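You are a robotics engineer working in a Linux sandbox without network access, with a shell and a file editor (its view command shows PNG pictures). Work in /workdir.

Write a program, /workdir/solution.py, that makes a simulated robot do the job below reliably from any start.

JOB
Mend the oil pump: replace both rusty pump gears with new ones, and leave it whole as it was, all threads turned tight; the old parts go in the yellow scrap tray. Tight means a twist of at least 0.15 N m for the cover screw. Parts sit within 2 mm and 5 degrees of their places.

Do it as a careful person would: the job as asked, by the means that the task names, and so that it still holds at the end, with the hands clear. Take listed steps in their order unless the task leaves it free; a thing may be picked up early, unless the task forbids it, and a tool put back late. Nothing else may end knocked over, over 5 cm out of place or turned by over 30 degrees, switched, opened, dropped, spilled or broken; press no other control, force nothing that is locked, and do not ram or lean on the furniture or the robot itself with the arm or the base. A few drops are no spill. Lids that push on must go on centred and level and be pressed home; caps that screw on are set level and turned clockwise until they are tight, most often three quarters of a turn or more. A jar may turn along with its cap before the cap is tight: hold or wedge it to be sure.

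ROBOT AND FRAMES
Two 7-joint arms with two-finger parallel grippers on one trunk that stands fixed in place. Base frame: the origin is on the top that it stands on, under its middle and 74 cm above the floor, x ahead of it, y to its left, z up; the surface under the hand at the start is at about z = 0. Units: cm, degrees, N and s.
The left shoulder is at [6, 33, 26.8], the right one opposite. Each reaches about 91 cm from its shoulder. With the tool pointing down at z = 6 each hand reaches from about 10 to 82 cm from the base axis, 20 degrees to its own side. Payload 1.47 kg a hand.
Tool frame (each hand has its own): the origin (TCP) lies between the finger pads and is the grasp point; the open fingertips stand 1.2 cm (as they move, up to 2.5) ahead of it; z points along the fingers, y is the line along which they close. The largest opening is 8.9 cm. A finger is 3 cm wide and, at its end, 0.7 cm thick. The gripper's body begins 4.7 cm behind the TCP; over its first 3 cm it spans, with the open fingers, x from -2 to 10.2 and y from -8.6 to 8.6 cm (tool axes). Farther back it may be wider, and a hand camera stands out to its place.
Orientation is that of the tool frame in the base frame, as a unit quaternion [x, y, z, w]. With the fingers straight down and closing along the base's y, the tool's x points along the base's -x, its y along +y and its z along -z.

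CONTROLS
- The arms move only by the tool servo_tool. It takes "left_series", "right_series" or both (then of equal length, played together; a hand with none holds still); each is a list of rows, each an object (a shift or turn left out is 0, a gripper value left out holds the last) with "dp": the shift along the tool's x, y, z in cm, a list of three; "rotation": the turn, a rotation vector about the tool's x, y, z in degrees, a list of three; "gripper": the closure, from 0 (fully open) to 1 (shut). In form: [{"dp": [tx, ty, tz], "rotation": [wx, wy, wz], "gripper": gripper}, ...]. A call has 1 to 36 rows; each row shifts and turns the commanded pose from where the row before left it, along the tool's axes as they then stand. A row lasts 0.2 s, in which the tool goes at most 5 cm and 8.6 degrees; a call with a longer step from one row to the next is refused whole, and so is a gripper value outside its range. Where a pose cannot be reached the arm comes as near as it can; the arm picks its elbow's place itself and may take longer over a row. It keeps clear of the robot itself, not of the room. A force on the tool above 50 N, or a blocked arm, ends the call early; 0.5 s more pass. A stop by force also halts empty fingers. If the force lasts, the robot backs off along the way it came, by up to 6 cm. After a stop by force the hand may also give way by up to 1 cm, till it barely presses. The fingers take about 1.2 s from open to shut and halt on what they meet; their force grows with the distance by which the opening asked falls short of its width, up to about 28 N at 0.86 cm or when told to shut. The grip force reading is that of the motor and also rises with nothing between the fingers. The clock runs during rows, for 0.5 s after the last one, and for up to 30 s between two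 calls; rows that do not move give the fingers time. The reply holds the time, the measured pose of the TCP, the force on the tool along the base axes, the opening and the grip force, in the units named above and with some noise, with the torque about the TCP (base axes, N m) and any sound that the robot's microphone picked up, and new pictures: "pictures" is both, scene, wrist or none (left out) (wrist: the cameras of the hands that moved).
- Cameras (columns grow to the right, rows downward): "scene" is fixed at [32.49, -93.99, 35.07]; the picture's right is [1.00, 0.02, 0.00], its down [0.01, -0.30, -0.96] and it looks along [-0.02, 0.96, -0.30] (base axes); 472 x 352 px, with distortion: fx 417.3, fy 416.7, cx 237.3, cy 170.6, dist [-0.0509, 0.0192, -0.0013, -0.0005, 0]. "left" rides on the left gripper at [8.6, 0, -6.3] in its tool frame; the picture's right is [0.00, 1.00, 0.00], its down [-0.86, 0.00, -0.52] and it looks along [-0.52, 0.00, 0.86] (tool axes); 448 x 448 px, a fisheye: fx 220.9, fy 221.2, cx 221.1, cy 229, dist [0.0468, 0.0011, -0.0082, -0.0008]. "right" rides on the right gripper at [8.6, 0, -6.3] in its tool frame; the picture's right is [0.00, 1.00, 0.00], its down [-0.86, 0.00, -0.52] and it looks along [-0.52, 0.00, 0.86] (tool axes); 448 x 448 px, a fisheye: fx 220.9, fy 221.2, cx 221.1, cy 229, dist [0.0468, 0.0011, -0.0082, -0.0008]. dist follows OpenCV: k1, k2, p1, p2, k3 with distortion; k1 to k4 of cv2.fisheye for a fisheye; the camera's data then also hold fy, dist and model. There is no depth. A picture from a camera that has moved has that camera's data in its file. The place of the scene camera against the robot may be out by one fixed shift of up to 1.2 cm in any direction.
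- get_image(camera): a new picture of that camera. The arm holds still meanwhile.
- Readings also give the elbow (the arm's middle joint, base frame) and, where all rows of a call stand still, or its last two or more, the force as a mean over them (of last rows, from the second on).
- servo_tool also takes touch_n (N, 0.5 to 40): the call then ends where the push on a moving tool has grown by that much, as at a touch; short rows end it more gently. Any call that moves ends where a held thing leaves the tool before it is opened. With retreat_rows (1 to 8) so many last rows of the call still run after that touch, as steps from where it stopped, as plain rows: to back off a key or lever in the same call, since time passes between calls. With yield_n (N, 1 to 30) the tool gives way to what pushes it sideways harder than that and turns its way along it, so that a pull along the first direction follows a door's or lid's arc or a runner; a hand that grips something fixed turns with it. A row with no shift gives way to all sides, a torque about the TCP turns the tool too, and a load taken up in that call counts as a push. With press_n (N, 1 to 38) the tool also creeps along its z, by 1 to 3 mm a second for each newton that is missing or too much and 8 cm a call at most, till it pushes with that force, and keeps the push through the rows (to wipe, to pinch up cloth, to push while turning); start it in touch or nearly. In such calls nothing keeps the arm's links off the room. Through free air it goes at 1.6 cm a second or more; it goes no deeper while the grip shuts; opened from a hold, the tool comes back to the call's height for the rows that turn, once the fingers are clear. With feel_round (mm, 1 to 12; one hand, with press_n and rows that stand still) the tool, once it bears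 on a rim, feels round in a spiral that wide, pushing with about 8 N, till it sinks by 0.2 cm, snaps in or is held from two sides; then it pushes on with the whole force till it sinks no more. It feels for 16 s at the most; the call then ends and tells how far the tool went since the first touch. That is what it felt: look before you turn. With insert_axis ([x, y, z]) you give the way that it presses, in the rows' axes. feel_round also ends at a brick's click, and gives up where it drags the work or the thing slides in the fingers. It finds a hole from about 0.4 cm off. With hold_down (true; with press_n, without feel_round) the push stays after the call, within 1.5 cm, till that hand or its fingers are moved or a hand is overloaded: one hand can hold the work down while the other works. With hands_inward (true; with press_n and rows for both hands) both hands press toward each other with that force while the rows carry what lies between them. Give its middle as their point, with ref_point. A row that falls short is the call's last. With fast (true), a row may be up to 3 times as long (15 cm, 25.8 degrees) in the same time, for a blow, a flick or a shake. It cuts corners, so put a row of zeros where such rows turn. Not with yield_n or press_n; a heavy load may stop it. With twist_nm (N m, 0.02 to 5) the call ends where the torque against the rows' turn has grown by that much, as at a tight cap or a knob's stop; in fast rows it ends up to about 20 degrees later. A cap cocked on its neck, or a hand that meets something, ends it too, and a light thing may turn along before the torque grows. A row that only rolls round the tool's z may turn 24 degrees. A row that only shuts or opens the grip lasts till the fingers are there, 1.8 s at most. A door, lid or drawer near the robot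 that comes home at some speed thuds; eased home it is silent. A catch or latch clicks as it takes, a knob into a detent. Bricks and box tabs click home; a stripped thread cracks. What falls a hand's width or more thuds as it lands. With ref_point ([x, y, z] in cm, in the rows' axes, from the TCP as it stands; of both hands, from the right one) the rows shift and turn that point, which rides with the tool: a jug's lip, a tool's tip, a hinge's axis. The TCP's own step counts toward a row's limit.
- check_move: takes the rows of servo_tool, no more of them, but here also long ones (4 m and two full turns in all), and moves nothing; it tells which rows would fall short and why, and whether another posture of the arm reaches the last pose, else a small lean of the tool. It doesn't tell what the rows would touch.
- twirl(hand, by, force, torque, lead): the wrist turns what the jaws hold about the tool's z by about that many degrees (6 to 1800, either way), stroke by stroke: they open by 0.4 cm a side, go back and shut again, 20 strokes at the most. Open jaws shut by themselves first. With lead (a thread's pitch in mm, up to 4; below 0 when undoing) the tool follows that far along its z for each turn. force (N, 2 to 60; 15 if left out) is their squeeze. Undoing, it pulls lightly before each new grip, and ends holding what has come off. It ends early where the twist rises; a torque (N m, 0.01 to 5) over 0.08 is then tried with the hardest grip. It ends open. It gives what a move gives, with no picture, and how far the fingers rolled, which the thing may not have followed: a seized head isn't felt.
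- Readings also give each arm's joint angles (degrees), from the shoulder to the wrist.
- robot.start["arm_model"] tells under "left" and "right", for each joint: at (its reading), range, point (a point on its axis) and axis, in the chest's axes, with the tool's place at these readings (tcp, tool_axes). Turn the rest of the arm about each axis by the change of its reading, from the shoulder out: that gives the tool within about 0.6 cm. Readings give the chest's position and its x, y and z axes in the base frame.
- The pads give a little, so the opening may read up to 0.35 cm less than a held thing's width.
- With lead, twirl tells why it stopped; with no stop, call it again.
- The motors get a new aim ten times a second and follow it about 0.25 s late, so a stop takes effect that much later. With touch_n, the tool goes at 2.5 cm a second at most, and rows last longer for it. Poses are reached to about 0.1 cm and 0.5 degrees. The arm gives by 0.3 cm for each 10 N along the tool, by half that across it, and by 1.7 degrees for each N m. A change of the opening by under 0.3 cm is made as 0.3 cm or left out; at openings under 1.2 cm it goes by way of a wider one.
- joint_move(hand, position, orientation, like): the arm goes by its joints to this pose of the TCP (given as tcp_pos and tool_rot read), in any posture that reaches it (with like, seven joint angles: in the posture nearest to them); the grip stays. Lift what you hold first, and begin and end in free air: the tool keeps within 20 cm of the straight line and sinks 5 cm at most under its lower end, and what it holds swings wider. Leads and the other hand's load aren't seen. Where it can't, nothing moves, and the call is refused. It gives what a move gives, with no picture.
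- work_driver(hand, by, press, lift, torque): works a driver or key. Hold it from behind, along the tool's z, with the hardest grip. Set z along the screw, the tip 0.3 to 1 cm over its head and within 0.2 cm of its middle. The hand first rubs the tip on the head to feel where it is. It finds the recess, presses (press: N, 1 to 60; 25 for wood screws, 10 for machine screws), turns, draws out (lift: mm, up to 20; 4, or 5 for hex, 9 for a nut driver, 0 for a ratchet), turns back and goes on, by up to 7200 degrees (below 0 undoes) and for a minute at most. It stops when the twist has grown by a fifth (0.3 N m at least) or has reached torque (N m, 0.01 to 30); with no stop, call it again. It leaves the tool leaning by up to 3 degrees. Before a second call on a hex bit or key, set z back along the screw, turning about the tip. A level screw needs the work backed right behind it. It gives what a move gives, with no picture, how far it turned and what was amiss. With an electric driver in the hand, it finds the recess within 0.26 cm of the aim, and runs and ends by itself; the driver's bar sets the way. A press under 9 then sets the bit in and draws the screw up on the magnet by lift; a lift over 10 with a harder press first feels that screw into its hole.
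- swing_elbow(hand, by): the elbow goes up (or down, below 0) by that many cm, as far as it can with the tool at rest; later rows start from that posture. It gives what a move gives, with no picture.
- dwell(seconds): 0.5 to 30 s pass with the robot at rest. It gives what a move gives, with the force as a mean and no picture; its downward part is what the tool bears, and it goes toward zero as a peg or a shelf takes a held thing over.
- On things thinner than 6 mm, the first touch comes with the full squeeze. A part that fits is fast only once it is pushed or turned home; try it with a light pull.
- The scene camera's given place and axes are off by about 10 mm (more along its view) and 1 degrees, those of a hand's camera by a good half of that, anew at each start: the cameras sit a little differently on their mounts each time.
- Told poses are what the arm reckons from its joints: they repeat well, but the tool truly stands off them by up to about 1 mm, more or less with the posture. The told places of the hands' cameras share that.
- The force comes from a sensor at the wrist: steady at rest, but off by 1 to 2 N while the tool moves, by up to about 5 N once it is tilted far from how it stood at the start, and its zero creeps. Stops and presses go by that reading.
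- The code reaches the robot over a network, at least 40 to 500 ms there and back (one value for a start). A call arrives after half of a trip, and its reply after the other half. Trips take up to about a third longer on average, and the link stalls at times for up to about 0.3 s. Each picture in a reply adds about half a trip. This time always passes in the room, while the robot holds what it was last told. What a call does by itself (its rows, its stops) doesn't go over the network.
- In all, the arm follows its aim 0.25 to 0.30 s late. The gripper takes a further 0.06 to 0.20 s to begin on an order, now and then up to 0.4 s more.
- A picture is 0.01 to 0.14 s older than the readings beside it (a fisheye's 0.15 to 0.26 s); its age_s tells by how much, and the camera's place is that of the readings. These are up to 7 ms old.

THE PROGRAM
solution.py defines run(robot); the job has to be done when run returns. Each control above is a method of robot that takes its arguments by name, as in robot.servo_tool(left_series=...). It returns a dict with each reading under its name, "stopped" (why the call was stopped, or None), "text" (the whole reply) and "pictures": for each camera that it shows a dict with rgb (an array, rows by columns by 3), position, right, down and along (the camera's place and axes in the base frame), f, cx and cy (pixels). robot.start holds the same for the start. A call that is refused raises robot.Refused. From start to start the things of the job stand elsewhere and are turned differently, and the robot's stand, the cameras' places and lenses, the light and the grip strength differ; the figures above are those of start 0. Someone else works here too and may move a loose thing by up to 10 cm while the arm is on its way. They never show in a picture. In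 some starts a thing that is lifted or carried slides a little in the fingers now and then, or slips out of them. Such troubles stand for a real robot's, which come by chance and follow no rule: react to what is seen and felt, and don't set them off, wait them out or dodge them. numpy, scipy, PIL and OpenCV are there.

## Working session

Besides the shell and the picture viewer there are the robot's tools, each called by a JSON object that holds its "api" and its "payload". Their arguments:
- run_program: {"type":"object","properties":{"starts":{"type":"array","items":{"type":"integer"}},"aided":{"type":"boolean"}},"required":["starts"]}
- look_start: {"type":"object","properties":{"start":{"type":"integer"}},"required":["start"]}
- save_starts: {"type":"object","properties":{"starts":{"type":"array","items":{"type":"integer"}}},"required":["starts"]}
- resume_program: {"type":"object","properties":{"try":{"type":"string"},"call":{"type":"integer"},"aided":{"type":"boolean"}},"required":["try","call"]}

Start 0 reads:
time: 0.0
left_tcp_pos: [46.28, 0.8, 25.7]
left_tool_rot: [0.0, 1.0, 0.0, 0.0]
left_contact_force: [0.0, 0.0, 0.0]
left_wrist_torque: [0.0, 0.0, 0.0]
left_width: 8.87
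left_finger_force: 0.2
left_joint angles: [27.5, 8.1, 12.0, 102.5, -1.8, 69.6, -140.1]
left_elbow: [13.61, 27.81, 55.1]
right_tcp_pos: [44.68, -46.93, 29.79]
right_tool_rot: [-0.001, 1.0, 0.0, 0.001]
right_contact_force: [0.0, 0.0, 0.0]
right_wrist_torque: [0.0, 0.0, 0.0]
right_width: 8.87
right_finger_force: 0.0
right_joint angles: [-69.5, -18.9, 43.1, 119.0, 13.3, 75.4, 148.6]
right_elbow: [7.31, -26.2, 55.79]
chest position: [0.01, 0.01, 26.79]
chest axes: [[1.0, 0.0004, 0.0], [-0.0004, 1.0, 0.0], [0.0, 0.0, 1.0]]
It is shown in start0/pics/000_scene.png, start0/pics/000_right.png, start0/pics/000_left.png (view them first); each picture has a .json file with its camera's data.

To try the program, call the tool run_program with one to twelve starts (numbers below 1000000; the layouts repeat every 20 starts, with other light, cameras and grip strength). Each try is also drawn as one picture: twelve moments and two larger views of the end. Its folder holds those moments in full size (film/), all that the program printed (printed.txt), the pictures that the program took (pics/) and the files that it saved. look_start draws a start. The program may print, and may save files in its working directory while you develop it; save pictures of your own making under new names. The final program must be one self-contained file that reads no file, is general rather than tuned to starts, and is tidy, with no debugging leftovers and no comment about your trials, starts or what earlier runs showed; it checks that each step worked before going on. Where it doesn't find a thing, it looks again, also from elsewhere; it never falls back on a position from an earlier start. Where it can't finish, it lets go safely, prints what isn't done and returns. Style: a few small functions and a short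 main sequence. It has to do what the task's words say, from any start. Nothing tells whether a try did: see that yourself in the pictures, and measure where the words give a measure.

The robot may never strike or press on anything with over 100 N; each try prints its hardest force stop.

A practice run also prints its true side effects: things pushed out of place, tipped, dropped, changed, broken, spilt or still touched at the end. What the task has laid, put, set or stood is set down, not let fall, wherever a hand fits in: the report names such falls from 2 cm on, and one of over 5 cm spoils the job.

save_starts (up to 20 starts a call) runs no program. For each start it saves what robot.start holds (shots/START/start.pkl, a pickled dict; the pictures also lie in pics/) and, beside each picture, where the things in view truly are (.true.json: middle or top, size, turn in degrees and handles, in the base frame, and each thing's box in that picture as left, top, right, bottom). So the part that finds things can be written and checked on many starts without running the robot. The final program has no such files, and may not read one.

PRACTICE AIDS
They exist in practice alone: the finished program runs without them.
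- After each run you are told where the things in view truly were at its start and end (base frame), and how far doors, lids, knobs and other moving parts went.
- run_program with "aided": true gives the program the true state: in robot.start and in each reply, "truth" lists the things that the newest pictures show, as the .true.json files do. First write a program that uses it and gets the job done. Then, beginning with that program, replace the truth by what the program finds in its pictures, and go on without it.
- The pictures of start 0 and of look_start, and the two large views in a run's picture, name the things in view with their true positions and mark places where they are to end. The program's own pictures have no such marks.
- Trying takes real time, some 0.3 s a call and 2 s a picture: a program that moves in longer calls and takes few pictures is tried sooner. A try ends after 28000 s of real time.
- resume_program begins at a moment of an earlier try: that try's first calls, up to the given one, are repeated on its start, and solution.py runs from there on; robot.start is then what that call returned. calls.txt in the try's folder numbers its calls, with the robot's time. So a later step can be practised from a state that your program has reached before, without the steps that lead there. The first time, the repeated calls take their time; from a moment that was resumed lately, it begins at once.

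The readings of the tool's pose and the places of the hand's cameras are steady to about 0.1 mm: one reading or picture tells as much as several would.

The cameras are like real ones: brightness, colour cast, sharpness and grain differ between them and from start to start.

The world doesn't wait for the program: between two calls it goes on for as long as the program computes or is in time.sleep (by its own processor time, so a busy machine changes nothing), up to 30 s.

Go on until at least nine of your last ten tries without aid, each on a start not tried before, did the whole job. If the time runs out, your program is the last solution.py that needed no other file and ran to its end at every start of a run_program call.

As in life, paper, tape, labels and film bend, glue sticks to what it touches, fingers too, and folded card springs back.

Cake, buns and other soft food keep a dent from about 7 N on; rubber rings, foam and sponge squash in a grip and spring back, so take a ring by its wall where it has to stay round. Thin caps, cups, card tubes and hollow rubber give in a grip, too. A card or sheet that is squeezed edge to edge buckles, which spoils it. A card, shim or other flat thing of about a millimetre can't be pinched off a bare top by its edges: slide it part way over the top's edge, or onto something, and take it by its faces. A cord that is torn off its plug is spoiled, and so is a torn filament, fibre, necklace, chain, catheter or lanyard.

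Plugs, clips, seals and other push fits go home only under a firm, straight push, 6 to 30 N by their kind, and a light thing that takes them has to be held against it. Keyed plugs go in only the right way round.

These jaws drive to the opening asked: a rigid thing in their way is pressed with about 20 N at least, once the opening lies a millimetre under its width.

```bash
cd /workdir; ls -laR . | head -50; cat start0/pics/*.json; nproc; free -g; python3 -V
```

```text
.:
total 16
drwxr-xr-x  4 agent agent 4096 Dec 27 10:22 .
drwxr-xr-x 22 root  root  4096 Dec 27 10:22 ..
drwxr-xr-x  2 agent agent 4096 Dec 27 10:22 pics
drwxr-xr-x  3 agent agent 4096 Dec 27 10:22 start0

./pics:
total 8
drwxr-xr-x 2 agent agent 4096 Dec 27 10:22 .
drwxr-xr-x 4 agent agent 4096 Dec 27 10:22 ..

./start0:
total 12
drwxr-xr-x 3 agent agent 4096 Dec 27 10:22 .
drwxr-xr-x 4 agent agent 4096 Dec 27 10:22 ..
drwxr-xr-x 2 agent agent 4096 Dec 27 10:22 pics

./start0/pics:
total 760
drwxr-xr-x 2 agent agent   4096 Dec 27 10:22 .
drwxr-xr-x 3 agent agent   4096 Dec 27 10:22 ..
-rw-r--r-- 1 agent agent    270 Jan  1  1970 000_left.json
-rw-r--r-- 1 agent agent 259099 Jan  1  1970 000_left.png
-rw-r--r-- 1 agent agent    272 Jan  1  1970 000_right.json
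-rw-r--r-- 1 agent agent 248303 Jan  1  1970 000_right.png
-rw-r--r-- 1 agent agent    274 Jan  1  1970 000_scene.json
-rw-r--r-- 1 agent agent 245510 Jan  1  1970 000_scene.png
{"position": [37.76, 0.72, 31.98], "right": [0.0006, 1.0, -0.0007], "down": [0.8567, -0.0003, 0.5158], "along": [0.5158, -0.0009, -0.8567], "f": 220.9, "cx": 221.1, "cy": 229.0, "fy": 221.2, "dist": [0.0468, 0.0011, -0.0082, -0.0008], "model": "fisheye", "age_s": 0.226}{"position": [36.05, -46.89, 36.01], "right": [-0.0005, 1.0, -0.0007], "down": [0.8556, 0.0009, 0.5176], "along": [0.5176, -0.0003, -0.8556], "f": 220.9, "cx": 221.1, "cy": 229.0, "fy": 221.2, "dist": [0.0468, 0.0011, -0.0082, -0.0008], "model": "fisheye", "age_s": 0.185}{"position": [32.49, -93.99, 35.07], "right": [0.9998, 0.0198, 0.0], "down": [0.0058, -0.2954, -0.9554], "along": [-0.0189, 0.9552, -0.2955], "f": 417.3, "cx": 237.3, "cy": 170.6, "fy": 416.7, "dist": [-0.0509, 0.0192, -0.0013, -0.0005, 0], "model": "radial", "age_s": 0.09}2
               total        used        free      shared  buff/cache   available
Mem:               3           0           3           0           0           3
Swap:              0           0           0
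Python 3.13.15
```

View /workdir/start0/pics/000_scene.png

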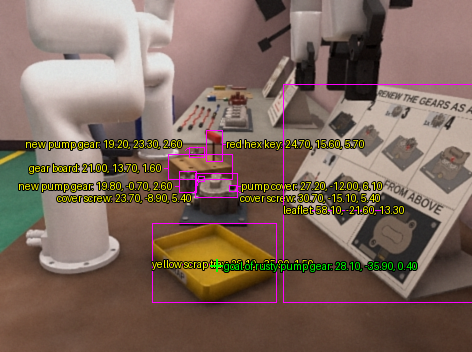

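View /workdir/start0/pics/000_right.png

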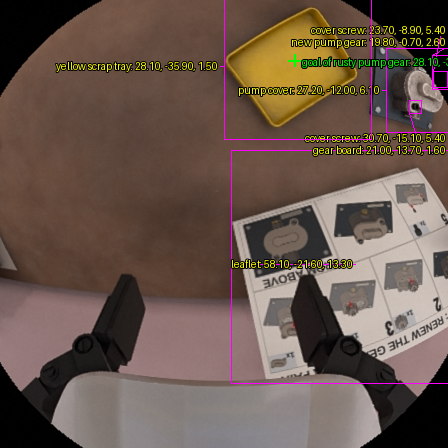

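View /workdir/start0/pics/000_left.png

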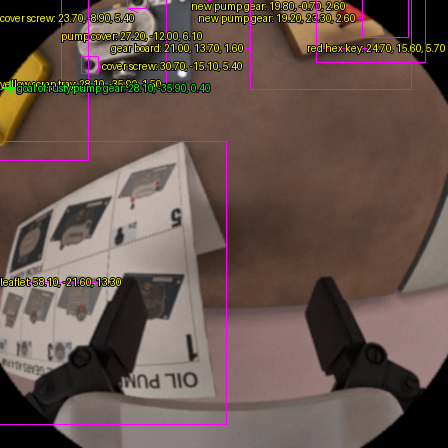

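{"api": "save_starts", "payload": {"starts": [0,1,2,3,4,5,6,7,8,9,10,11,12,13,14,15,16,17,18,19]}}

```text
shots/0: start.pkl, pics/000_scene.true.json, pics/000_right.true.json, pics/000_left.true.json
shots/1: start.pkl, pics/000_scene.true.json, pics/000_right.true.json, pics/000_left.true.json
shots/2: start.pkl, pics/000_scene.true.json, pics/000_right.true.json, pics/000_left.true.json
shots/3: start.pkl, pics/000_scene.true.json, pics/000_right.true.json, pics/000_left.true.json
shots/4: start.pkl, pics/000_scene.true.json, pics/000_right.true.json, pics/000_left.true.json
shots/5: start.pkl, pics/000_scene.true.json, pics/000_right.true.json, pics/000_left.true.json
shots/6: start.pkl, pics/000_scene.true.json, pics/000_right.true.json, pics/000_left.true.json
shots/7: start.pkl, pics/000_scene.true.json, pics/000_right.true.json, pics/000_left.true.json
shots/8: start.pkl, pics/000_scene.true.json, pics/000_right.true.json, pics/000_left.true.json
shots/9: start.pkl, pics/000_scene.true.json, pics/000_right.true.json, pics/000_left.true.json
shots/10: start.pkl, pics/000_scene.true.json, pics/000_right.true.json, pics/000_left.true.json
shots/11: start.pkl, pics/000_scene.true.json, pics/000_right.true.json, pics/000_left.true.json
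shots/12: start.pkl, pics/000_scene.true.json, pics/000_right.true.json, pics/000_left.true.json
shots/13: start.pkl, pics/000_scene.true.json, pics/000_right.true.json, pics/000_left.true.json
shots/14: start.pkl, pics/000_scene.true.json, pics/000_right.true.json, pics/000_left.true.json
shots/15: start.pkl, pics/000_scene.true.json, pics/000_right.true.json, pics/000_left.true.json
shots/16: start.pkl, pics/000_scene.true.json, pics/000_right.true.json, pics/000_left.true.json
shots/17: start.pkl, pics/000_scene.true.json, pics/000_right.true.json, pics/000_left.true.json
shots/18: start.pkl, pics/000_scene.true.json, pics/000_right.true.json, pics/000_left.true.json
shots/19: start.pkl, pics/000_scene.true.json, pics/000_right.true.json, pics/000_left.true.json
```

```bash
cd /workdir; ls -R shots/0; cat shots/0/pics/*.true.json; python3 -c "
import pickle
s=pickle.load(open('shots/0/start.pkl','rb'))
for k,v in s.items():
    if k=='pictures':
        for c,p in v.items(): print(c,{a:(b if a!='rgb' else b.shape) for a,b in p.items()})
    else: print(k,repr(v))
"; pip list 2>/dev/null
```

```text
shots/0:
pics
start.pkl

shots/0/pics:
000_left.json
000_left.png
000_left.true.json
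000_right.json
000_right.png
000_right.true.json
000_scene.json
000_scene.png
000_scene.true.json
{"time_s": 0.0, "things": [{"name": "new pump gear", "centre": [19.2, 23.3, 2.6], "size": [4.3, 4.1, 5.2], "yaw": 179.0, "tilt": 0, "foot_top_z": [0.0, 5.2], "box": [362, -6, 408, 37]}, {"name": "new pump gear", "centre": [19.8, -0.7, 2.6], "size": [4.3, 4.1, 5.2], "yaw": 132.0, "tilt": 0, "foot_top_z": [0.0, 5.2], "box": [191, -32, 231, -3]}, {"name": "pump cover", "centre": [27.2, -12.0, 6.1], "size": [10.0, 9.1, 2.5], "yaw": -90.0, "tilt": 0, "foot_top_z": [4.8, 7.3], "box": [61, -9, 166, 83]}, {"name": "cover screw", "centre": [23.7, -8.9, 5.4], "size": [1.3, 1.3, 2.2], "yaw": -90.0, "tilt": 0, "foot_top_z": [4.3, 6.5], "box": [127, -7, 147, 8]}, {"name": "cover screw", "centre": [30.7, -15.1, 5.4], "size": [1.3, 1.3, 2.2], "yaw": -90.0, "tilt": 0, "foot_top_z": [4.3, 6.5], "box": [81, 56, 98, 73]}, {"name": "yellow scrap tray", "top": [28.1, -35.9, 0.4], "size": [16.0, 12.0], "yaw": -52.0}, {"name": "leaflet", "centre": [58.1, -21.6, 13.3], "size": [42.0, 19.3, 26.5], "yaw": -71.0, "tilt": 0, "foot_top_z": [0.0, 26.5], "box": [-23, 141, 226, 424]}, {"name": "red hex key", "centre": [24.7, 15.6, 5.7], "size": [7.6, 1.8, 10.6], "yaw": -63.0, "tilt": 0, "foot_top_z": [0.4, 11.0], "box": [316, -21, 425, 62]}, {"name": "yellow scrap tray", "centre": [28.1, -35.9, 1.5], "size": [17.0, 13.0, 3.0], "yaw": -52.0, "tilt": 0, "foot_top_z": [0.0, 3.0], "box": [-34, -5, 88, 160]}, {"name": "gear board", "centre": [21.0, 13.7, 1.6], "size": [14.0, 13.0, 3.2], "yaw": -63.0, "tilt": 0, "foot_top_z": [0.0, 3.2], "box": [250, -32, 411, 89]}]}{"time_s": 0.0, "things": [{"name": "new pump gear", "centre": [19.2, 23.3, 2.6], "size": [4.3, 4.1, 5.2], "yaw": 179.0, "tilt": 0, "foot_top_z": [0.0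, 5.2]}, {"name": "new pump gear", "centre": [19.8, -0.7, 2.6], "size": [4.3, 4.1, 5.2], "yaw": 132.0, "tilt": 0, "foot_top_z": [0.0, 5.2], "box": [432, 55, 456, 89]}, {"name": "pump cover", "centre": [27.2, -12.0, 6.1], "size": [10.0, 9.1, 2.5], "yaw": -90.0, "tilt": 0, "foot_top_z": [4.8, 7.3], "box": [386, 48, 459, 132]}, {"name": "cover screw", "centre": [23.7, -8.9, 5.4], "size": [1.3, 1.3, 2.2], "yaw": -90.0, "tilt": 0, "foot_top_z": [4.3, 6.5], "box": [433, 71, 447, 87]}, {"name": "cover screw", "centre": [30.7, -15.1, 5.4], "size": [1.3, 1.3, 2.2], "yaw": -90.0, "tilt": 0, "foot_top_z": [4.3, 6.5], "box": [409, 100, 421, 113]}, {"name": "yellow scrap tray", "top": [28.1, -35.9, 0.4], "size": [16.0, 12.0], "yaw": -52.0}, {"name": "leaflet", "centre": [58.1, -21.6, 13.3], "size": [42.0, 19.3, 26.5], "yaw": -71.0, "tilt": 0, "foot_top_z": [0.0, 26.5], "box": [231, 150, 480, 383]}, {"name": "red hex key", "centre": [24.7, 15.6, 5.7], "size": [7.6, 1.8, 10.6], "yaw": -63.0, "tilt": 0, "foot_top_z": [0.4, 11.0]}, {"name": "yellow scrap tray", "centre": [28.1, -35.9, 1.5], "size": [17.0, 13.0, 3.0], "yaw": -52.0, "tilt": 0, "foot_top_z": [0.0, 3.0], "box": [224, -2, 371, 139]}, {"name": "gear board", "centre": [21.0, 13.7, 1.6], "size": [14.0, 13.0, 3.2], "yaw": -63.0, "tilt": 0, "foot_top_z": [0.0, 3.2], "box": [450, 88, 470, 133]}]}{"time_s": 0.0, "things": [{"name": "new pump gear", "centre": [19.2, 23.3, 2.6], "size": [4.3, 4.1, 5.2], "yaw": 179.0, "tilt": 0, "foot_top_z": [0.0, 5.2], "box": [189, 147, 204, 157]}, {"name": "new pump gear", "centre": [19.8, -0.7, 2.6], "size": [4.3, 4.1, 5.2], "yaw": 132.0, "tilt": 0, "foot_top_z": [0.0, 5.2], "box": [179, 171, 196, 192]}, {"name": "pump cover", "centre": [27.2, -12.0, 6.1], "size": [10.0, 9.1, 2.5], "yaw": -90.0, "tilt":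 0, "foot_top_z": [4.8, 7.3], "box": [195, 173, 237, 197]}, {"name": "cover screw", "centre": [23.7, -8.9, 5.4], "size": [1.3, 1.3, 2.2], "yaw": -90.0, "tilt": 0, "foot_top_z": [4.3, 6.5], "box": [198, 176, 204, 181]}, {"name": "cover screw", "centre": [30.7, -15.1, 5.4], "size": [1.3, 1.3, 2.2], "yaw": -90.0, "tilt": 0, "foot_top_z": [4.3, 6.5], "box": [229, 185, 236, 191]}, {"name": "yellow scrap tray", "top": [28.1, -35.9, 0.4], "size": [16.0, 12.0], "yaw": -52.0}, {"name": "leaflet", "centre": [58.1, -21.6, 13.3], "size": [42.0, 19.3, 26.5], "yaw": -71.0, "tilt": 0, "foot_top_z": [0.0, 26.5], "box": [283, 84, 486, 302]}, {"name": "red hex key", "centre": [24.7, 15.6, 5.7], "size": [7.6, 1.8, 10.6], "yaw": -63.0, "tilt": 0, "foot_top_z": [0.4, 11.0], "box": [206, 130, 222, 161]}, {"name": "yellow scrap tray", "centre": [28.1, -35.9, 1.5], "size": [17.0, 13.0, 3.0], "yaw": -52.0, "tilt": 0, "foot_top_z": [0.0, 3.0], "box": [152, 223, 276, 302]}, {"name": "gear board", "centre": [21.0, 13.7, 1.6], "size": [14.0, 13.0, 3.2], "yaw": -63.0, "tilt": 0, "foot_top_z": [0.0, 3.2], "box": [168, 154, 232, 179]}]}stopped None
text 'time: 0.0\nleft_tcp_pos: [46.28, 0.8, 25.7]\nleft_tool_rot: [0.0, 1.0, 0.0, 0.0]\nleft_contact_force: [0.0, 0.0, 0.0]\nleft_wrist_torque: [0.0, 0.0, 0.0]\nleft_width: 8.87\nleft_finger_force: 0.2\nleft_joint angles: [27.5, 8.1, 12.0, 102.5, -1.8, 69.6, -140.1]\nleft_elbow: [13.61, 27.81, 55.1]\nright_tcp_pos: [44.68, -46.93, 29.79]\nright_tool_rot: [-0.001, 1.0, 0.0, 0.001]\nright_contact_force: [0.0, 0.0, 0.0]\nright_wrist_torque: [0.0, 0.0, 0.0]\nright_width: 8.87\nright_finger_force: 0.0\nright_joint angles: [-69.5, -18.9, 43.1, 119.0, 13.3, 75.4, 148.6]\nright_elbow: [7.31, -26.2, 55.79]\nchest position: [0.01, 0.01, 26.79]\nchest axes: [[1.0, 0.0004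, 0.0], [-0.0004, 1.0, 0.0], [0.0, 0.0, 1.0]]'
time 0.0
left_tcp_pos [46.28, 0.8, 25.7]
left_tool_rot [0.0, 1.0, 0.0, 0.0]
left_contact_force [0.0, 0.0, 0.0]
left_wrist_torque [0.0, 0.0, 0.0]
left_width 8.87
left_finger_force 0.2
left_joint angles [27.5, 8.1, 12.0, 102.5, -1.8, 69.6, -140.1]
left_elbow [13.61, 27.81, 55.1]
right_tcp_pos [44.68, -46.93, 29.79]
right_tool_rot [-0.001, 1.0, 0.0, 0.001]
right_contact_force [0.0, 0.0, 0.0]
right_wrist_torque [0.0, 0.0, 0.0]
right_width 8.87
right_finger_force 0.0
right_joint angles [-69.5, -18.9, 43.1, 119.0, 13.3, 75.4, 148.6]
right_elbow [7.31, -26.2, 55.79]
chest position [0.01, 0.01, 26.79]
chest axes [[1.0, 0.0004, 0.0], [-0.0004, 1.0, 0.0], [0.0, 0.0, 1.0]]
scene {'position': array([ 32.49, -93.99,  35.07]), 'right': array([0.9998, 0.0198, 0.    ]), 'down': array([ 0.0058, -0.2954, -0.9554]), 'along': array([-0.0189,  0.9552, -0.2955]), 'f': 417.3, 'cx': 237.3, 'cy': 170.6, 'fy': 416.7, 'dist': array([-0.0509,  0.0192, -0.0013, -0.0005,  0.    ]), 'model': 'radial', 'age_s': 0.09, 'rgb': (352, 472, 3)}
right {'position': array([ 36.05, -46.89,  36.01]), 'right': array([-5.e-04,  1.e+00, -7.e-04]), 'down': array([0.8556, 0.0009, 0.5176]), 'along': array([ 5.176e-01, -3.000e-04, -8.556e-01]), 'f': 220.9, 'cx': 221.1, 'cy': 229.0, 'fy': 221.2, 'dist': array([ 0.0468,  0.0011, -0.0082, -0.0008]), 'model': 'fisheye', 'age_s': 0.185, 'rgb': (448, 448, 3)}
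left {'position': array([37.76,  0.72, 31.98]), 'right': array([ 6.e-04,  1.e+00, -7.e-04]), 'down': array([ 8.567e-01, -3.000e-04,  5.158e-01]), 'along': array([ 0.5158, -0.0009, -0.8567]), 'f': 220.9, 'cx': 221.1, 'cy': 229.0, 'fy': 221.2, 'dist': array([ 0.0468,  0.0011, -0.0082, -0.0008]), 'model': 'fisheye', 'age_s': 0.226, 'rgb': (448, 448, 3)}
arm_model {'left': {'at': [27.47, 8.07, 11.97, 102.54, -1.77, 69.61, -140.08], 'range': [[-175.0, 175.0], [-116.0, 118.0], [-175.0, 175.0], [-3.0, 181.0], [-175.0, 175.0], [-95.0, 178.0], [-175.0, 175.0]], 'point': [[6.0, 33.0, 0.0], [6.0, 33.0, 0.0], [9.65, 31.1, 29.01], [13.66, 27.79, 28.29], [40.49, 5.63, 23.6], [40.49, 5.63, 23.6], [46.31, 0.75, 13.9]], 'axis': [[0.0, 0.0, -1.0], [0.4613, 0.8872, 0.0], [-0.1245, 0.0647, -0.9901], [0.6335, 0.7732, -0.0291], [-0.7184, 0.6017, 0.349], [0.6421, 0.7667, -0.0001], [0.0006, -0.0003, 1.0]], 'slides': [False, False, False, False, False, False, False], 'tcp': [46.3, 0.76, -1.08], 'tool_axes': [[-1.0, 0.0005, 0.0006], [0.0005, 1.0, 0.0003], [-0.0006, 0.0003, -1.0]]}, 'right': {'at': [-69.54, -18.92, 43.11, 118.98, 13.29, 75.4, 148.56], 'range': [[-175.0, 175.0], [-116.0, 118.0], [-175.0, 175.0], [-3.0, 181.0], [-175.0, 175.0], [-95.0, 178.0], [-175.0, 175.0]], 'point': [[6.0, -33.0, 0.0], [6.0, -33.0, 0.0], [2.68, -24.1, 27.72], [7.31, -26.24, 28.96], [38.15, -42.98, 27.66], [38.15, -42.98, 27.66], [44.65, -46.94, 17.96]], 'axis': [[0.0, 0.0, 1.0], [0.9369, 0.3496, 0.0], [-0.1133, 0.3037, 0.946], [0.4579, 0.8609, -0.2216], [0.8262, -0.5042, -0.2513], [0.5211, 0.8535, 0.001], [0.0012, 0.0004, -1.0]], 'slides': [False, False, False, False, False, False, False], 'tcp': [44.67, -46.93, 2.98], 'tool_axes': [[-1.0, -0.0007, -0.0012], [-0.0007, 1.0, 0.0004], [0.0012, 0.0004, -1.0]]}}
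```

```bash
cd /workdir; python3 -c "
import json,pickle,glob
for i in range(20):
    s=pickle.load(open(f'shots/{i}/start.pkl','rb'))
    print('---',i,s['left_tcp_pos'],s['right_tcp_pos'],s['pictures']['scene']['position'],s['pictures']['scene']['along'],s['pictures']['scene']['f'], s['chest position'])
    T={}
    for c in ['scene','left','right']:
        for t in json.load(open(f'shots/{i}/pics/000_{c}.true.json'))['things']:
            if 'centre' in t: T[(t['name'],tuple(t['centre']))]=t
    for k,t in sorted(T.items()): print('   ',t['name'],t['centre'],t['size'],t['yaw'],t['foot_top_z'])
"; python3 -c "import cv2,scipy,numpy;print(cv2.__version__,scipy.__version__,numpy.__version__)"
```

```text
--- 0 [46.28, 0.8, 25.7] [44.68, -46.93, 29.79] [ 32.49 -93.99  35.07] [-0.0189  0.9552 -0.2955] 417.3 [0.01, 0.01, 26.79]
    cover screw [23.7, -8.9, 5.4] [1.3, 1.3, 2.2] -90.0 [4.3, 6.5]
    cover screw [30.7, -15.1, 5.4] [1.3, 1.3, 2.2] -90.0 [4.3, 6.5]
    gear board [21.0, 13.7, 1.6] [14.0, 13.0, 3.2] -63.0 [0.0, 3.2]
    leaflet [58.1, -21.6, 13.3] [42.0, 19.3, 26.5] -71.0 [0.0, 26.5]
    new pump gear [19.2, 23.3, 2.6] [4.3, 4.1, 5.2] 179.0 [0.0, 5.2]
    new pump gear [19.8, -0.7, 2.6] [4.3, 4.1, 5.2] 132.0 [0.0, 5.2]
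    pump cover [27.2, -12.0, 6.1] [10.0, 9.1, 2.5] -90.0 [4.8, 7.3]
    red hex key [24.7, 15.6, 5.7] [7.6, 1.8, 10.6] -63.0 [0.4, 11.0]
    yellow scrap tray [28.1, -35.9, 1.5] [17.0, 13.0, 3.0] -52.0 [0.0, 3.0]
--- 1 [43.19, 41.83, 32.86] [46.22, -2.64, 27.68] [ 8.16 89.09 49.39] [ 0.1541 -0.9137 -0.3759] 388.3 [-0.01, -0.0, 26.8]
    cover screw [18.7, 16.1, 5.4] [1.3, 1.3, 2.2] -90.0 [4.3, 6.5]
    cover screw [25.7, 9.9, 5.4] [1.3, 1.3, 2.2] -90.0 [4.3, 6.5]
    gear board [38.9, 31.3, 1.6] [14.0, 13.0, 3.2] -93.0 [0.0, 3.2]
    leaflet [59.3, 16.2, 13.3] [42.0, 19.3, 26.5] -87.0 [0.0, 26.5]
    new pump gear [10.4, 17.2, 2.6] [4.3, 4.1, 5.2] 26.0 [0.0, 5.2]
    new pump gear [35.3, 12.9, 2.6] [4.3, 4.1, 5.2] -86.0 [0.0, 5.2]
    pump cover [22.2, 13.0, 6.1] [10.0, 9.1, 2.5] -90.0 [4.8, 7.3]
    red hex key [43.1, 31.1, 5.7] [7.6, 1.8, 10.6] -93.0 [0.4, 11.0]
    yellow scrap tray [24.5, -14.5, 1.5] [17.0, 13.0, 3.0] -98.0 [0.0, 3.0]
--- 2 [39.71, 50.3, 31.58] [38.77, 5.53, 33.35] [-20.11 127.68  50.67] [ 0.3758 -0.8813 -0.2864] 457.5 [-0.0, 0.02, 26.8]
    cover screw [23.7, 31.1, 5.4] [1.3, 1.3, 2.2] -90.0 [4.3, 6.5]
    cover screw [30.7, 24.9, 5.4] [1.3, 1.3, 2.2] -90.0 [4.3, 6.5]
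    gear board [21.5, 46.0, 1.6] [14.0, 13.0, 3.2] -62.0 [0.0, 3.2]
    leaflet [50.0, 35.6, 13.3] [42.0, 19.3, 26.5] -93.0 [0.0, 26.5]
    new pump gear [18.6, 29.2, 2.6] [4.3, 4.1, 5.2] -150.0 [0.0, 5.2]
    new pump gear [27.5, 18.7, 2.6] [4.3, 4.1, 5.2] -151.0 [0.0, 5.2]
    pump cover [27.2, 28.0, 6.1] [10.0, 9.1, 2.5] -90.0 [4.8, 7.3]
    red hex key [25.2, 48.0, 5.7] [7.6, 1.8, 10.6] -62.0 [0.4, 11.0]
    yellow scrap tray [20.9, -5.4, 1.5] [17.0, 13.0, 3.0] -118.0 [0.0, 3.0]
--- 3 [43.22, 36.52, 29.49] [51.08, -1.97, 33.47] [ 3.05 -0.99 95.35] [ 0.2578  0.0805 -0.9628] 449.1 [0.0, -0.01, 26.79]
    cover screw [18.7, 16.1, 5.4] [1.3, 1.3, 2.2] -90.0 [4.3, 6.5]
    cover screw [25.7, 9.9, 5.4] [1.3, 1.3, 2.2] -90.0 [4.3, 6.5]
    gear board [31.7, 35.6, 1.6] [14.0, 13.0, 3.2] -128.0 [0.0, 3.2]
    leaflet [54.1, 5.2, 13.3] [42.0, 19.3, 26.5] -94.0 [0.0, 26.5]
    new pump gear [12.8, 7.8, 2.6] [4.3, 4.1, 5.2] -130.0 [0.0, 5.2]
    new pump gear [32.1, 8.2, 2.6] [4.3, 4.1, 5.2] -170.0 [0.0, 5.2]
    pump cover [22.2, 13.0, 6.1] [10.0, 9.1, 2.5] -90.0 [4.8, 7.3]
    red hex key [35.0, 33.1, 5.7] [7.6, 1.8, 10.6] -128.0 [0.4, 11.0]
--- 4 [46.2, 2.78, 27.24] [48.89, -43.84, 29.59] [ 9.33 51.67 42.29] [ 0.3829 -0.8608 -0.3353] 457.5 [-0.01, 0.01, 26.78]
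    cover screw [23.7, -8.9, 5.4] [1.3, 1.3, 2.2] -90.0 [4.3, 6.5]
    cover screw [30.7, -15.1, 5.4] [1.3, 1.3, 2.2] -90.0 [4.3, 6.5]
    gear board [20.6, 12.3, 1.6] [14.0, 13.0, 3.2] -111.0 [0.0, 3.2]
    leaflet [62.1, -22.5, 13.3] [42.0, 19.3, 26.5] -89.0 [0.0, 26.5]
    new pump gear [32.1, -1.4, 2.6] [4.3, 4.1, 5.2] 52.0 [0.0, 5.2]
    new pump gear [38.8, -7.2, 2.6] [4.3, 4.1, 5.2] 97.0 [0.0, 5.2]
    pump cover [27.2, -12.0, 6.1] [10.0, 9.1, 2.5] -90.0 [4.8, 7.3]
    red hex key [24.6, 10.8, 5.7] [7.6, 1.8, 10.6] -111.0 [0.4, 11.0]
    yellow scrap tray [40.8, -42.1, 1.5] [17.0, 13.0, 3.0] -109.0 [0.0, 3.0]
--- 5 [50.08, 2.28, 34.06] [43.55, -38.39, 28.15] [ 8.69 72.57 42.16] [ 0.1461 -0.9314 -0.3333] 439.8 [0.01, 0.01, 26.8]
    cover screw [23.7, -8.9, 5.4] [1.3, 1.3, 2.2] -90.0 [4.3, 6.5]
    cover screw [30.7, -15.1, 5.4] [1.3, 1.3, 2.2] -90.0 [4.3, 6.5]
    gear board [39.2, 6.3, 1.6] [14.0, 13.0, 3.2] -106.0 [0.0, 3.2]
    leaflet [61.3, -8.6, 13.3] [42.0, 19.3, 26.5] -89.0 [0.0, 26.5]
    new pump gear [15.0, -0.3, 2.6] [4.3, 4.1, 5.2] 42.0 [0.0, 5.2]
    new pump gear [30.2, 19.6, 2.6] [4.3, 4.1, 5.2] 158.0 [0.0, 5.2]
    pump cover [27.2, -12.0, 6.1] [10.0, 9.1, 2.5] -90.0 [4.8, 7.3]
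    red hex key [43.2, 5.1, 5.7] [7.6, 1.8, 10.6] -106.0 [0.4, 11.0]
    yellow scrap tray [37.2, -35.8, 1.5] [17.0, 13.0, 3.0] -67.0 [0.0, 3.0]
--- 6 [38.52, -7.04, 35.69] [33.8, -38.78, 35.81] [  3.55 -13.25 104.71] [ 0.1433  0.022  -0.9894] 353.1 [-0.02, -0.0, 26.8]
    cover screw [13.7, -8.9, 5.4] [1.3, 1.3, 2.2] -90.0 [4.3, 6.5]
    cover screw [20.7, -15.1, 5.4] [1.3, 1.3, 2.2] -90.0 [4.3, 6.5]
    gear board [27.3, 9.6, 1.6] [14.0, 13.0, 3.2] -89.0 [0.0, 3.2]
    leaflet [56.8, -10.8, 13.3] [42.0, 19.3, 26.5] -90.0 [0.0, 26.5]
    new pump gear [6.7, 9.5, 2.6] [4.3, 4.1, 5.2] 24.0 [0.0, 5.2]
    new pump gear [29.4, -0.6, 2.6] [4.3, 4.1, 5.2] 6.0 [0.0, 5.2]
    pump cover [17.2, -12.0, 6.1] [10.0, 9.1, 2.5] -90.0 [4.8, 7.3]
    red hex key [31.5, 9.6, 5.7] [7.6, 1.8, 10.6] -89.0 [0.4, 11.0]
    yellow scrap tray [30.0, -43.9, 1.5] [17.0, 13.0, 3.0] -88.0 [0.0, 3.0]
--- 7 [38.43, -7.54, 33.9] [36.49, -37.61, 35.61] [ -9.86 -97.78  35.85] [ 0.4183  0.873  -0.2508] 457.5 [-0.01, 0.01, 26.8]
    cover screw [18.7, -18.9, 5.4] [1.3, 1.3, 2.2] -90.0 [4.3, 6.5]
    cover screw [25.7, -25.1, 5.4] [1.3, 1.3, 2.2] -90.0 [4.3, 6.5]
    gear board [19.6, 1.7, 1.6] [14.0, 13.0, 3.2] -61.0 [0.0, 3.2]
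    leaflet [57.3, -28.2, 13.3] [42.0, 19.3, 26.5] -98.0 [0.0, 26.5]
    new pump gear [27.1, -12.6, 2.6] [4.3, 4.1, 5.2] 50.0 [0.0, 5.2]
    new pump gear [31.8, -27.9, 2.6] [4.3, 4.1, 5.2] 125.0 [0.0, 5.2]
    pump cover [22.2, -22.0, 6.1] [10.0, 9.1, 2.5] -90.0 [4.8, 7.3]
    red hex key [23.3, 3.8, 5.7] [7.6, 1.8, 10.6] -61.0 [0.4, 11.0]
    yellow scrap tray [31.8, -43.7, 1.5] [17.0, 13.0, 3.0] -109.0 [0.0, 3.0]
--- 8 [45.59, -7.93, 27.14] [41.61, -48.72, 25.61] [   5.86 -104.47   36.97] [ 0.3406  0.8837 -0.321 ] 411.9 [0.01, 0.0, 26.79]
    cover screw [23.7, -18.9, 5.4] [1.3, 1.3, 2.2] -90.0 [4.3, 6.5]
    cover screw [30.7, -25.1, 5.4] [1.3, 1.3, 2.2] -90.0 [4.3, 6.5]
    gear board [30.6, -4.1, 1.6] [14.0, 13.0, 3.2] -84.0 [0.0, 3.2]
    leaflet [61.0, -22.5, 13.3] [42.0, 19.3, 26.5] -84.0 [0.0, 26.5]
    new pump gear [15.7, -5.6, 2.6] [4.3, 4.1, 5.2] 161.0 [0.0, 5.2]
    new pump gear [37.1, -20.2, 2.6] [4.3, 4.1, 5.2] -155.0 [0.0, 5.2]
    pump cover [27.2, -22.0, 6.1] [10.0, 9.1, 2.5] -90.0 [4.8, 7.3]
    red hex key [34.8, -3.6, 5.7] [7.6, 1.8, 10.6] -84.0 [0.4, 11.0]
    yellow scrap tray [19.4, -52.9, 1.5] [17.0, 13.0, 3.0] -84.0 [0.0, 3.0]
--- 9 [40.29, 41.8, 30.7] [52.77, -2.26, 30.89] [ -7.4  116.56  52.3 ] [ 0.3766 -0.8625 -0.3382] 457.5 [-0.0, -0.0, 26.81]
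    cover screw [23.7, 11.1, 5.4] [1.3, 1.3, 2.2] -90.0 [4.3, 6.5]
    cover screw [30.7, 4.9, 5.4] [1.3, 1.3, 2.2] -90.0 [4.3, 6.5]
    gear board [35.1, 27.5, 1.6] [14.0, 13.0, 3.2] -101.0 [0.0, 3.2]
    leaflet [64.5, 2.6, 13.3] [42.0, 19.3, 26.5] -92.0 [0.0, 26.5]
    new pump gear [26.5, 42.8, 2.6] [4.3, 4.1, 5.2] 31.0 [0.0, 5.2]
    new pump gear [35.6, 17.4, 2.1] [4.3, 4.1, 5.2] -53.0 [0.0, 4.1]
    pump cover [27.2, 8.0, 6.1] [10.0, 9.1, 2.5] -90.0 [4.8, 7.3]
    red hex key [39.2, 26.7, 5.7] [7.6, 1.8, 10.6] -101.0 [0.4, 11.0]
--- 10 [46.2, -2.79, 33.12] [38.14, -46.36, 35.73] [  4.48 -13.12 100.55] [ 0.2168  0.0365 -0.9755] 388.3 [0.01, -0.0, 26.79]
    cover screw [23.7, -18.9, 5.4] [1.3, 1.3, 2.2] -90.0 [4.3, 6.5]
    cover screw [30.7, -25.1, 5.4] [1.3, 1.3, 2.2] -90.0 [4.3, 6.5]
    gear board [37.5, -0.7, 1.6] [14.0, 13.0, 3.2] -90.0 [0.0, 3.2]
    leaflet [57.3, -11.2, 13.3] [42.0, 19.3, 26.5] -95.0 [0.0, 26.5]
    new pump gear [19.5, -5.2, 2.6] [4.3, 4.1, 5.2] -85.0 [0.0, 5.2]
    new pump gear [28.2, 9.7, 2.6] [4.3, 4.1, 5.2] 64.0 [0.0, 5.2]
    pump cover [27.2, -22.0, 6.1] [10.0, 9.1, 2.5] -90.0 [4.8, 7.3]
    red hex key [41.7, -0.7, 5.7] [7.6, 1.8, 10.6] -90.0 [0.4, 11.0]
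    yellow scrap tray [28.4, -45.0, 1.5] [17.0, 13.0, 3.0] -54.0 [0.0, 3.0]
--- 11 [46.16, -2.98, 35.33] [41.88, -45.61, 33.77] [-29.78  40.25  35.28] [ 0.6541 -0.719  -0.2349] 457.5 [-0.0, -0.0, 26.81]
    cover screw [18.7, -8.9, 5.4] [1.3, 1.3, 2.2] -90.0 [4.3, 6.5]
    cover screw [25.7, -15.1, 5.4] [1.3, 1.3, 2.2] -90.0 [4.3, 6.5]
    gear board [21.3, 13.3, 1.6] [14.0, 13.0, 3.2] -78.0 [0.0, 3.2]
    leaflet [52.8, -24.5, 13.3] [42.0, 19.3, 26.5] -92.0 [0.0, 26.5]
    new pump gear [26.2, 4.9, 2.2] [4.3, 4.1, 5.2] -29.0 [-1.7, 6.2]
    new pump gear [33.5, -12.3, 2.6] [4.3, 4.1, 5.2] 78.0 [0.0, 5.2]
    pump cover [22.2, -12.0, 6.1] [10.0, 9.1, 2.5] -90.0 [4.8, 7.3]
    red hex key [25.4, 14.2, 5.7] [7.6, 1.8, 10.6] -78.0 [0.4, 11.0]
    yellow scrap tray [31.6, -40.9, 1.5] [17.0, 13.0, 3.0] -70.0 [0.0, 3.0]
--- 12 [46.21, -1.47, 33.1] [33.39, -41.59, 36.29] [   4.51 -105.46   35.3 ] [ 0.3078  0.9149 -0.2612] 457.5 [-0.01, -0.0, 26.79]
    cover screw [23.7, -8.9, 5.4] [1.3, 1.3, 2.2] -90.0 [4.3, 6.5]
    cover screw [30.7, -15.1, 5.4] [1.3, 1.3, 2.2] -90.0 [4.3, 6.5]
    gear board [39.5, 11.2, 1.6] [14.0, 13.0, 3.2] -76.0 [0.0, 3.2]
    leaflet [60.7, -9.8, 13.3] [42.0, 19.3, 26.5] -90.0 [0.0, 26.5]
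    new pump gear [19.5, 3.5, 2.6] [4.3, 4.1, 5.2] -90.0 [0.0, 5.2]
    new pump gear [37.2, -16.0, 2.6] [4.3, 4.1, 5.2] -163.0 [0.0, 5.2]
    pump cover [27.2, -12.0, 6.1] [10.0, 9.1, 2.5] -90.0 [4.8, 7.3]
    red hex key [43.6, 12.3, 5.7] [7.6, 1.8, 10.6] -76.0 [0.4, 11.0]
    yellow scrap tray [23.5, -45.4, 1.5] [17.0, 13.0, 3.0] -88.0 [0.0, 3.0]
--- 13 [37.77, 26.74, 35.99] [44.21, -13.89, 27.77] [ 5.32 78.17 51.16] [ 0.3501 -0.8377 -0.4191] 457.5 [0.01, -0.03, 26.8]
    cover screw [23.7, 11.1, 5.4] [1.3, 1.3, 2.2] -90.0 [4.3, 6.5]
    cover screw [30.7, 4.9, 5.4] [1.3, 1.3, 2.2] -90.0 [4.3, 6.5]
    gear board [31.5, 27.1, 1.6] [14.0, 13.0, 3.2] -106.0 [0.0, 3.2]
    leaflet [54.2, 16.1, 13.3] [42.0, 19.3, 26.5] -88.0 [0.0, 26.5]
    new pump gear [14.8, 9.6, 2.6] [4.3, 4.1, 5.2] -54.0 [0.0, 5.2]
    new pump gear [29.2, -1.3, 2.6] [4.3, 4.1, 5.2] -64.0 [0.0, 5.2]
    pump cover [27.2, 8.0, 6.1] [10.0, 9.1, 2.5] -90.0 [4.8, 7.3]
    red hex key [35.5, 26.0, 5.7] [7.6, 1.8, 10.6] -106.0 [0.4, 11.0]
    yellow scrap tray [20.2, -16.7, 1.5] [17.0, 13.0, 3.0] -69.0 [0.0, 3.0]
--- 14 [38.89, -4.63, 31.77] [35.94, -53.02, 36.34] [  19.12 -105.83   42.76] [ 0.1903  0.8986 -0.3953] 396.3 [0.01, 0.01, 26.79]
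    cover screw [23.7, -18.9, 5.4] [1.3, 1.3, 2.2] -90.0 [4.3, 6.5]
    cover screw [30.7, -25.1, 5.4] [1.3, 1.3, 2.2] -90.0 [4.3, 6.5]
    gear board [22.2, -3.9, 1.6] [14.0, 13.0, 3.2] -77.0 [0.0, 3.2]
    leaflet [59.5, -32.5, 13.3] [42.0, 19.3, 26.5] -85.0 [0.0, 26.5]
    new pump gear [22.3, 6.0, 2.6] [4.3, 4.1, 5.2] 175.0 [0.0, 5.2]
    new pump gear [38.6, -24.2, 2.6] [4.3, 4.1, 5.2] -146.0 [0.0, 5.2]
    pump cover [27.2, -22.0, 6.1] [10.0, 9.1, 2.5] -90.0 [4.8, 7.3]
    red hex key [26.3, -3.0, 5.7] [7.6, 1.8, 10.6] -77.0 [0.4, 11.0]
    yellow scrap tray [19.5, -52.1, 1.5] [17.0, 13.0, 3.0] -86.0 [0.0, 3.0]
--- 15 [39.04, -3.9, 31.38] [33.73, -45.08, 35.18] [  7.21  -8.54 103.67] [ 0.1248 -0.0195 -0.992 ] 336.6 [-0.0, 0.01, 26.81]
    cover screw [18.7, -13.9, 5.4] [1.3, 1.3, 2.2] -90.0 [4.3, 6.5]
    cover screw [25.7, -20.1, 5.4] [1.3, 1.3, 2.2] -90.0 [4.3, 6.5]
    gear board [37.1, -6.7, 1.6] [14.0, 13.0, 3.2] -82.0 [0.0, 3.2]
    leaflet [57.5, -14.3, 13.3] [42.0, 19.3, 26.5] -93.0 [0.0, 26.5]
    new pump gear [10.8, -10.0, 2.6] [4.3, 4.1, 5.2] -142.0 [0.0, 5.2]
    new pump gear [21.2, 18.0, 2.6] [4.3, 4.1, 5.2] 161.0 [0.0, 5.2]
    pump cover [22.2, -17.0, 6.1] [10.0, 9.1, 2.5] -90.0 [4.8, 7.3]
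    red hex key [41.2, -6.2, 5.7] [7.6, 1.8, 10.6] -82.0 [0.4, 11.0]
    yellow scrap tray [27.9, -40.4, 1.5] [17.0, 13.0, 3.0] -101.0 [0.0, 3.0]
--- 16 [46.21, -2.4, 32.63] [38.78, -51.03, 34.84] [-29.68  31.19  52.03] [ 0.7049 -0.5609 -0.4342] 457.5 [0.0, 0.01, 26.82]
    cover screw [23.7, -13.9, 5.4] [1.3, 1.3, 2.2] -90.0 [4.3, 6.5]
    cover screw [30.7, -20.1, 5.4] [1.3, 1.3, 2.2] -90.0 [4.3, 6.5]
    gear board [39.7, 0.8, 1.6] [14.0, 13.0, 3.2] -117.0 [0.0, 3.2]
    leaflet [64.6, -14.5, 13.3] [42.0, 19.3, 26.5] -91.0 [0.0, 26.5]
    new pump gear [18.6, 0.8, 2.6] [4.3, 4.1, 5.2] 12.0 [0.0, 5.2]
    new pump gear [35.3, -7.3, 2.2] [4.3, 4.1, 5.2] 154.0 [-1.1, 5.4]
    pump cover [27.2, -17.0, 6.1] [10.0, 9.1, 2.5] -90.0 [4.8, 7.3]
    red hex key [43.4, -1.1, 5.7] [7.6, 1.8, 10.6] -117.0 [0.4, 11.0]
    yellow scrap tray [27.6, -36.0, 1.5] [17.0, 13.0, 3.0] -87.0 [0.0, 3.0]
--- 17 [39.78, 42.01, 33.0] [38.85, -5.04, 36.31] [ 4.08 83.97 49.1 ] [ 0.2391 -0.879  -0.4126] 422.2 [0.0, -0.01, 26.8]
    cover screw [23.7, 11.1, 5.4] [1.3, 1.3, 2.2] -90.0 [4.3, 6.5]
    cover screw [30.7, 4.9, 5.4] [1.3, 1.3, 2.2] -90.0 [4.3, 6.5]
    gear board [38.2, 26.6, 1.6] [14.0, 13.0, 3.2] -85.0 [0.0, 3.2]
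    leaflet [62.0, -0.7, 13.3] [42.0, 19.3, 26.5] -90.0 [0.0, 26.5]
    new pump gear [17.4, 18.6, 2.6] [4.3, 4.1, 5.2] 122.0 [0.0, 5.2]
    new pump gear [20.0, 32.4, 2.6] [4.3, 4.1, 5.2] -124.0 [0.0, 5.2]
    pump cover [27.2, 8.0, 6.1] [10.0, 9.1, 2.5] -90.0 [4.8, 7.3]
    red hex key [42.4, 27.0, 5.7] [7.6, 1.8, 10.6] -85.0 [0.4, 11.0]
    yellow scrap tray [29.9, -22.0, 1.5] [17.0, 13.0, 3.0] -69.0 [0.0, 3.0]
--- 18 [46.04, 4.49, 23.42] [48.33, -39.07, 27.12] [-1.86  9.68 98.04] [ 0.3941 -0.1945 -0.8983] 444.8 [-0.01, -0.02, 26.79]
    cover screw [23.7, -8.9, 5.4] [1.3, 1.3, 2.2] -90.0 [4.3, 6.5]
    cover screw [30.7, -15.1, 5.4] [1.3, 1.3, 2.2] -90.0 [4.3, 6.5]
    gear board [25.5, 12.2, 1.6] [14.0, 13.0, 3.2] -102.0 [0.0, 3.2]
    leaflet [54.2, -5.5, 13.3] [42.0, 19.3, 26.5] -94.0 [0.0, 26.5]
    new pump gear [23.3, -2.7, 2.6] [4.3, 4.1, 5.2] -110.0 [0.0, 5.2]
    new pump gear [25.2, 21.6, 2.2] [4.3, 4.1, 5.2] 148.0 [-1.7, 6.1]
    pump cover [27.2, -12.0, 6.1] [10.0, 9.1, 2.5] -90.0 [4.8, 7.3]
    red hex key [29.6, 11.3, 5.7] [7.6, 1.8, 10.6] -102.0 [0.4, 11.0]
    yellow scrap tray [28.4, -40.0, 1.5] [17.0, 13.0, 3.0] -126.0 [0.0, 3.0]
--- 19 [46.32, 0.48, 32.62] [38.62, -39.02, 28.32] [-78.01 111.35 152.57] [ 0.514  -0.5667 -0.6439] 457.5 [-0.0, 0.0, 26.81]
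    cover screw [18.7, -3.9, 5.4] [1.3, 1.3, 2.2] -90.0 [4.3, 6.5]
    cover screw [25.7, -10.1, 5.4] [1.3, 1.3, 2.2] -90.0 [4.3, 6.5]
    gear board [24.7, 18.9, 1.6] [14.0, 13.0, 3.2] -88.0 [0.0, 3.2]
    leaflet [47.8, 1.2, 13.3] [42.0, 19.3, 26.5] -95.0 [0.0, 26.5]
    new pump gear [15.1, 3.4, 2.6] [4.3, 4.1, 5.2] -162.0 [0.0, 5.2]
    new pump gear [31.3, 1.1, 2.6] [4.3, 4.1, 5.2] 33.0 [0.0, 5.2]
    pump cover [22.2, -7.0, 6.1] [10.0, 9.1, 2.5] -90.0 [4.8, 7.3]
    red hex key [28.9, 19.0, 5.7] [7.6, 1.8, 10.6] -88.0 [0.4, 11.0]
    yellow scrap tray [25.3, -35.1, 1.5] [17.0, 13.0, 3.0] -110.0 [0.0, 3.0]
4.12.0 1.16.1 2.3.5
```

```bash
cd /workdir; mkdir -p v; python3 -c "
from PIL import Image
import pickle
ims=[Image.fromarray(pickle.load(open(f'shots/{i}/start.pkl','rb'))['pictures']['scene']['rgb']) for i in range(20)]
for k in range(2):
    W=Image.new('RGB',(472*4,352*3))
    for j,im in enumerate(ims[k*10:k*10+10]): W.paste(im,((j%4)*472,(j//4)*352))
    W.save(f'v/scenes{k}.png')
"
```

```text
(no output)
```

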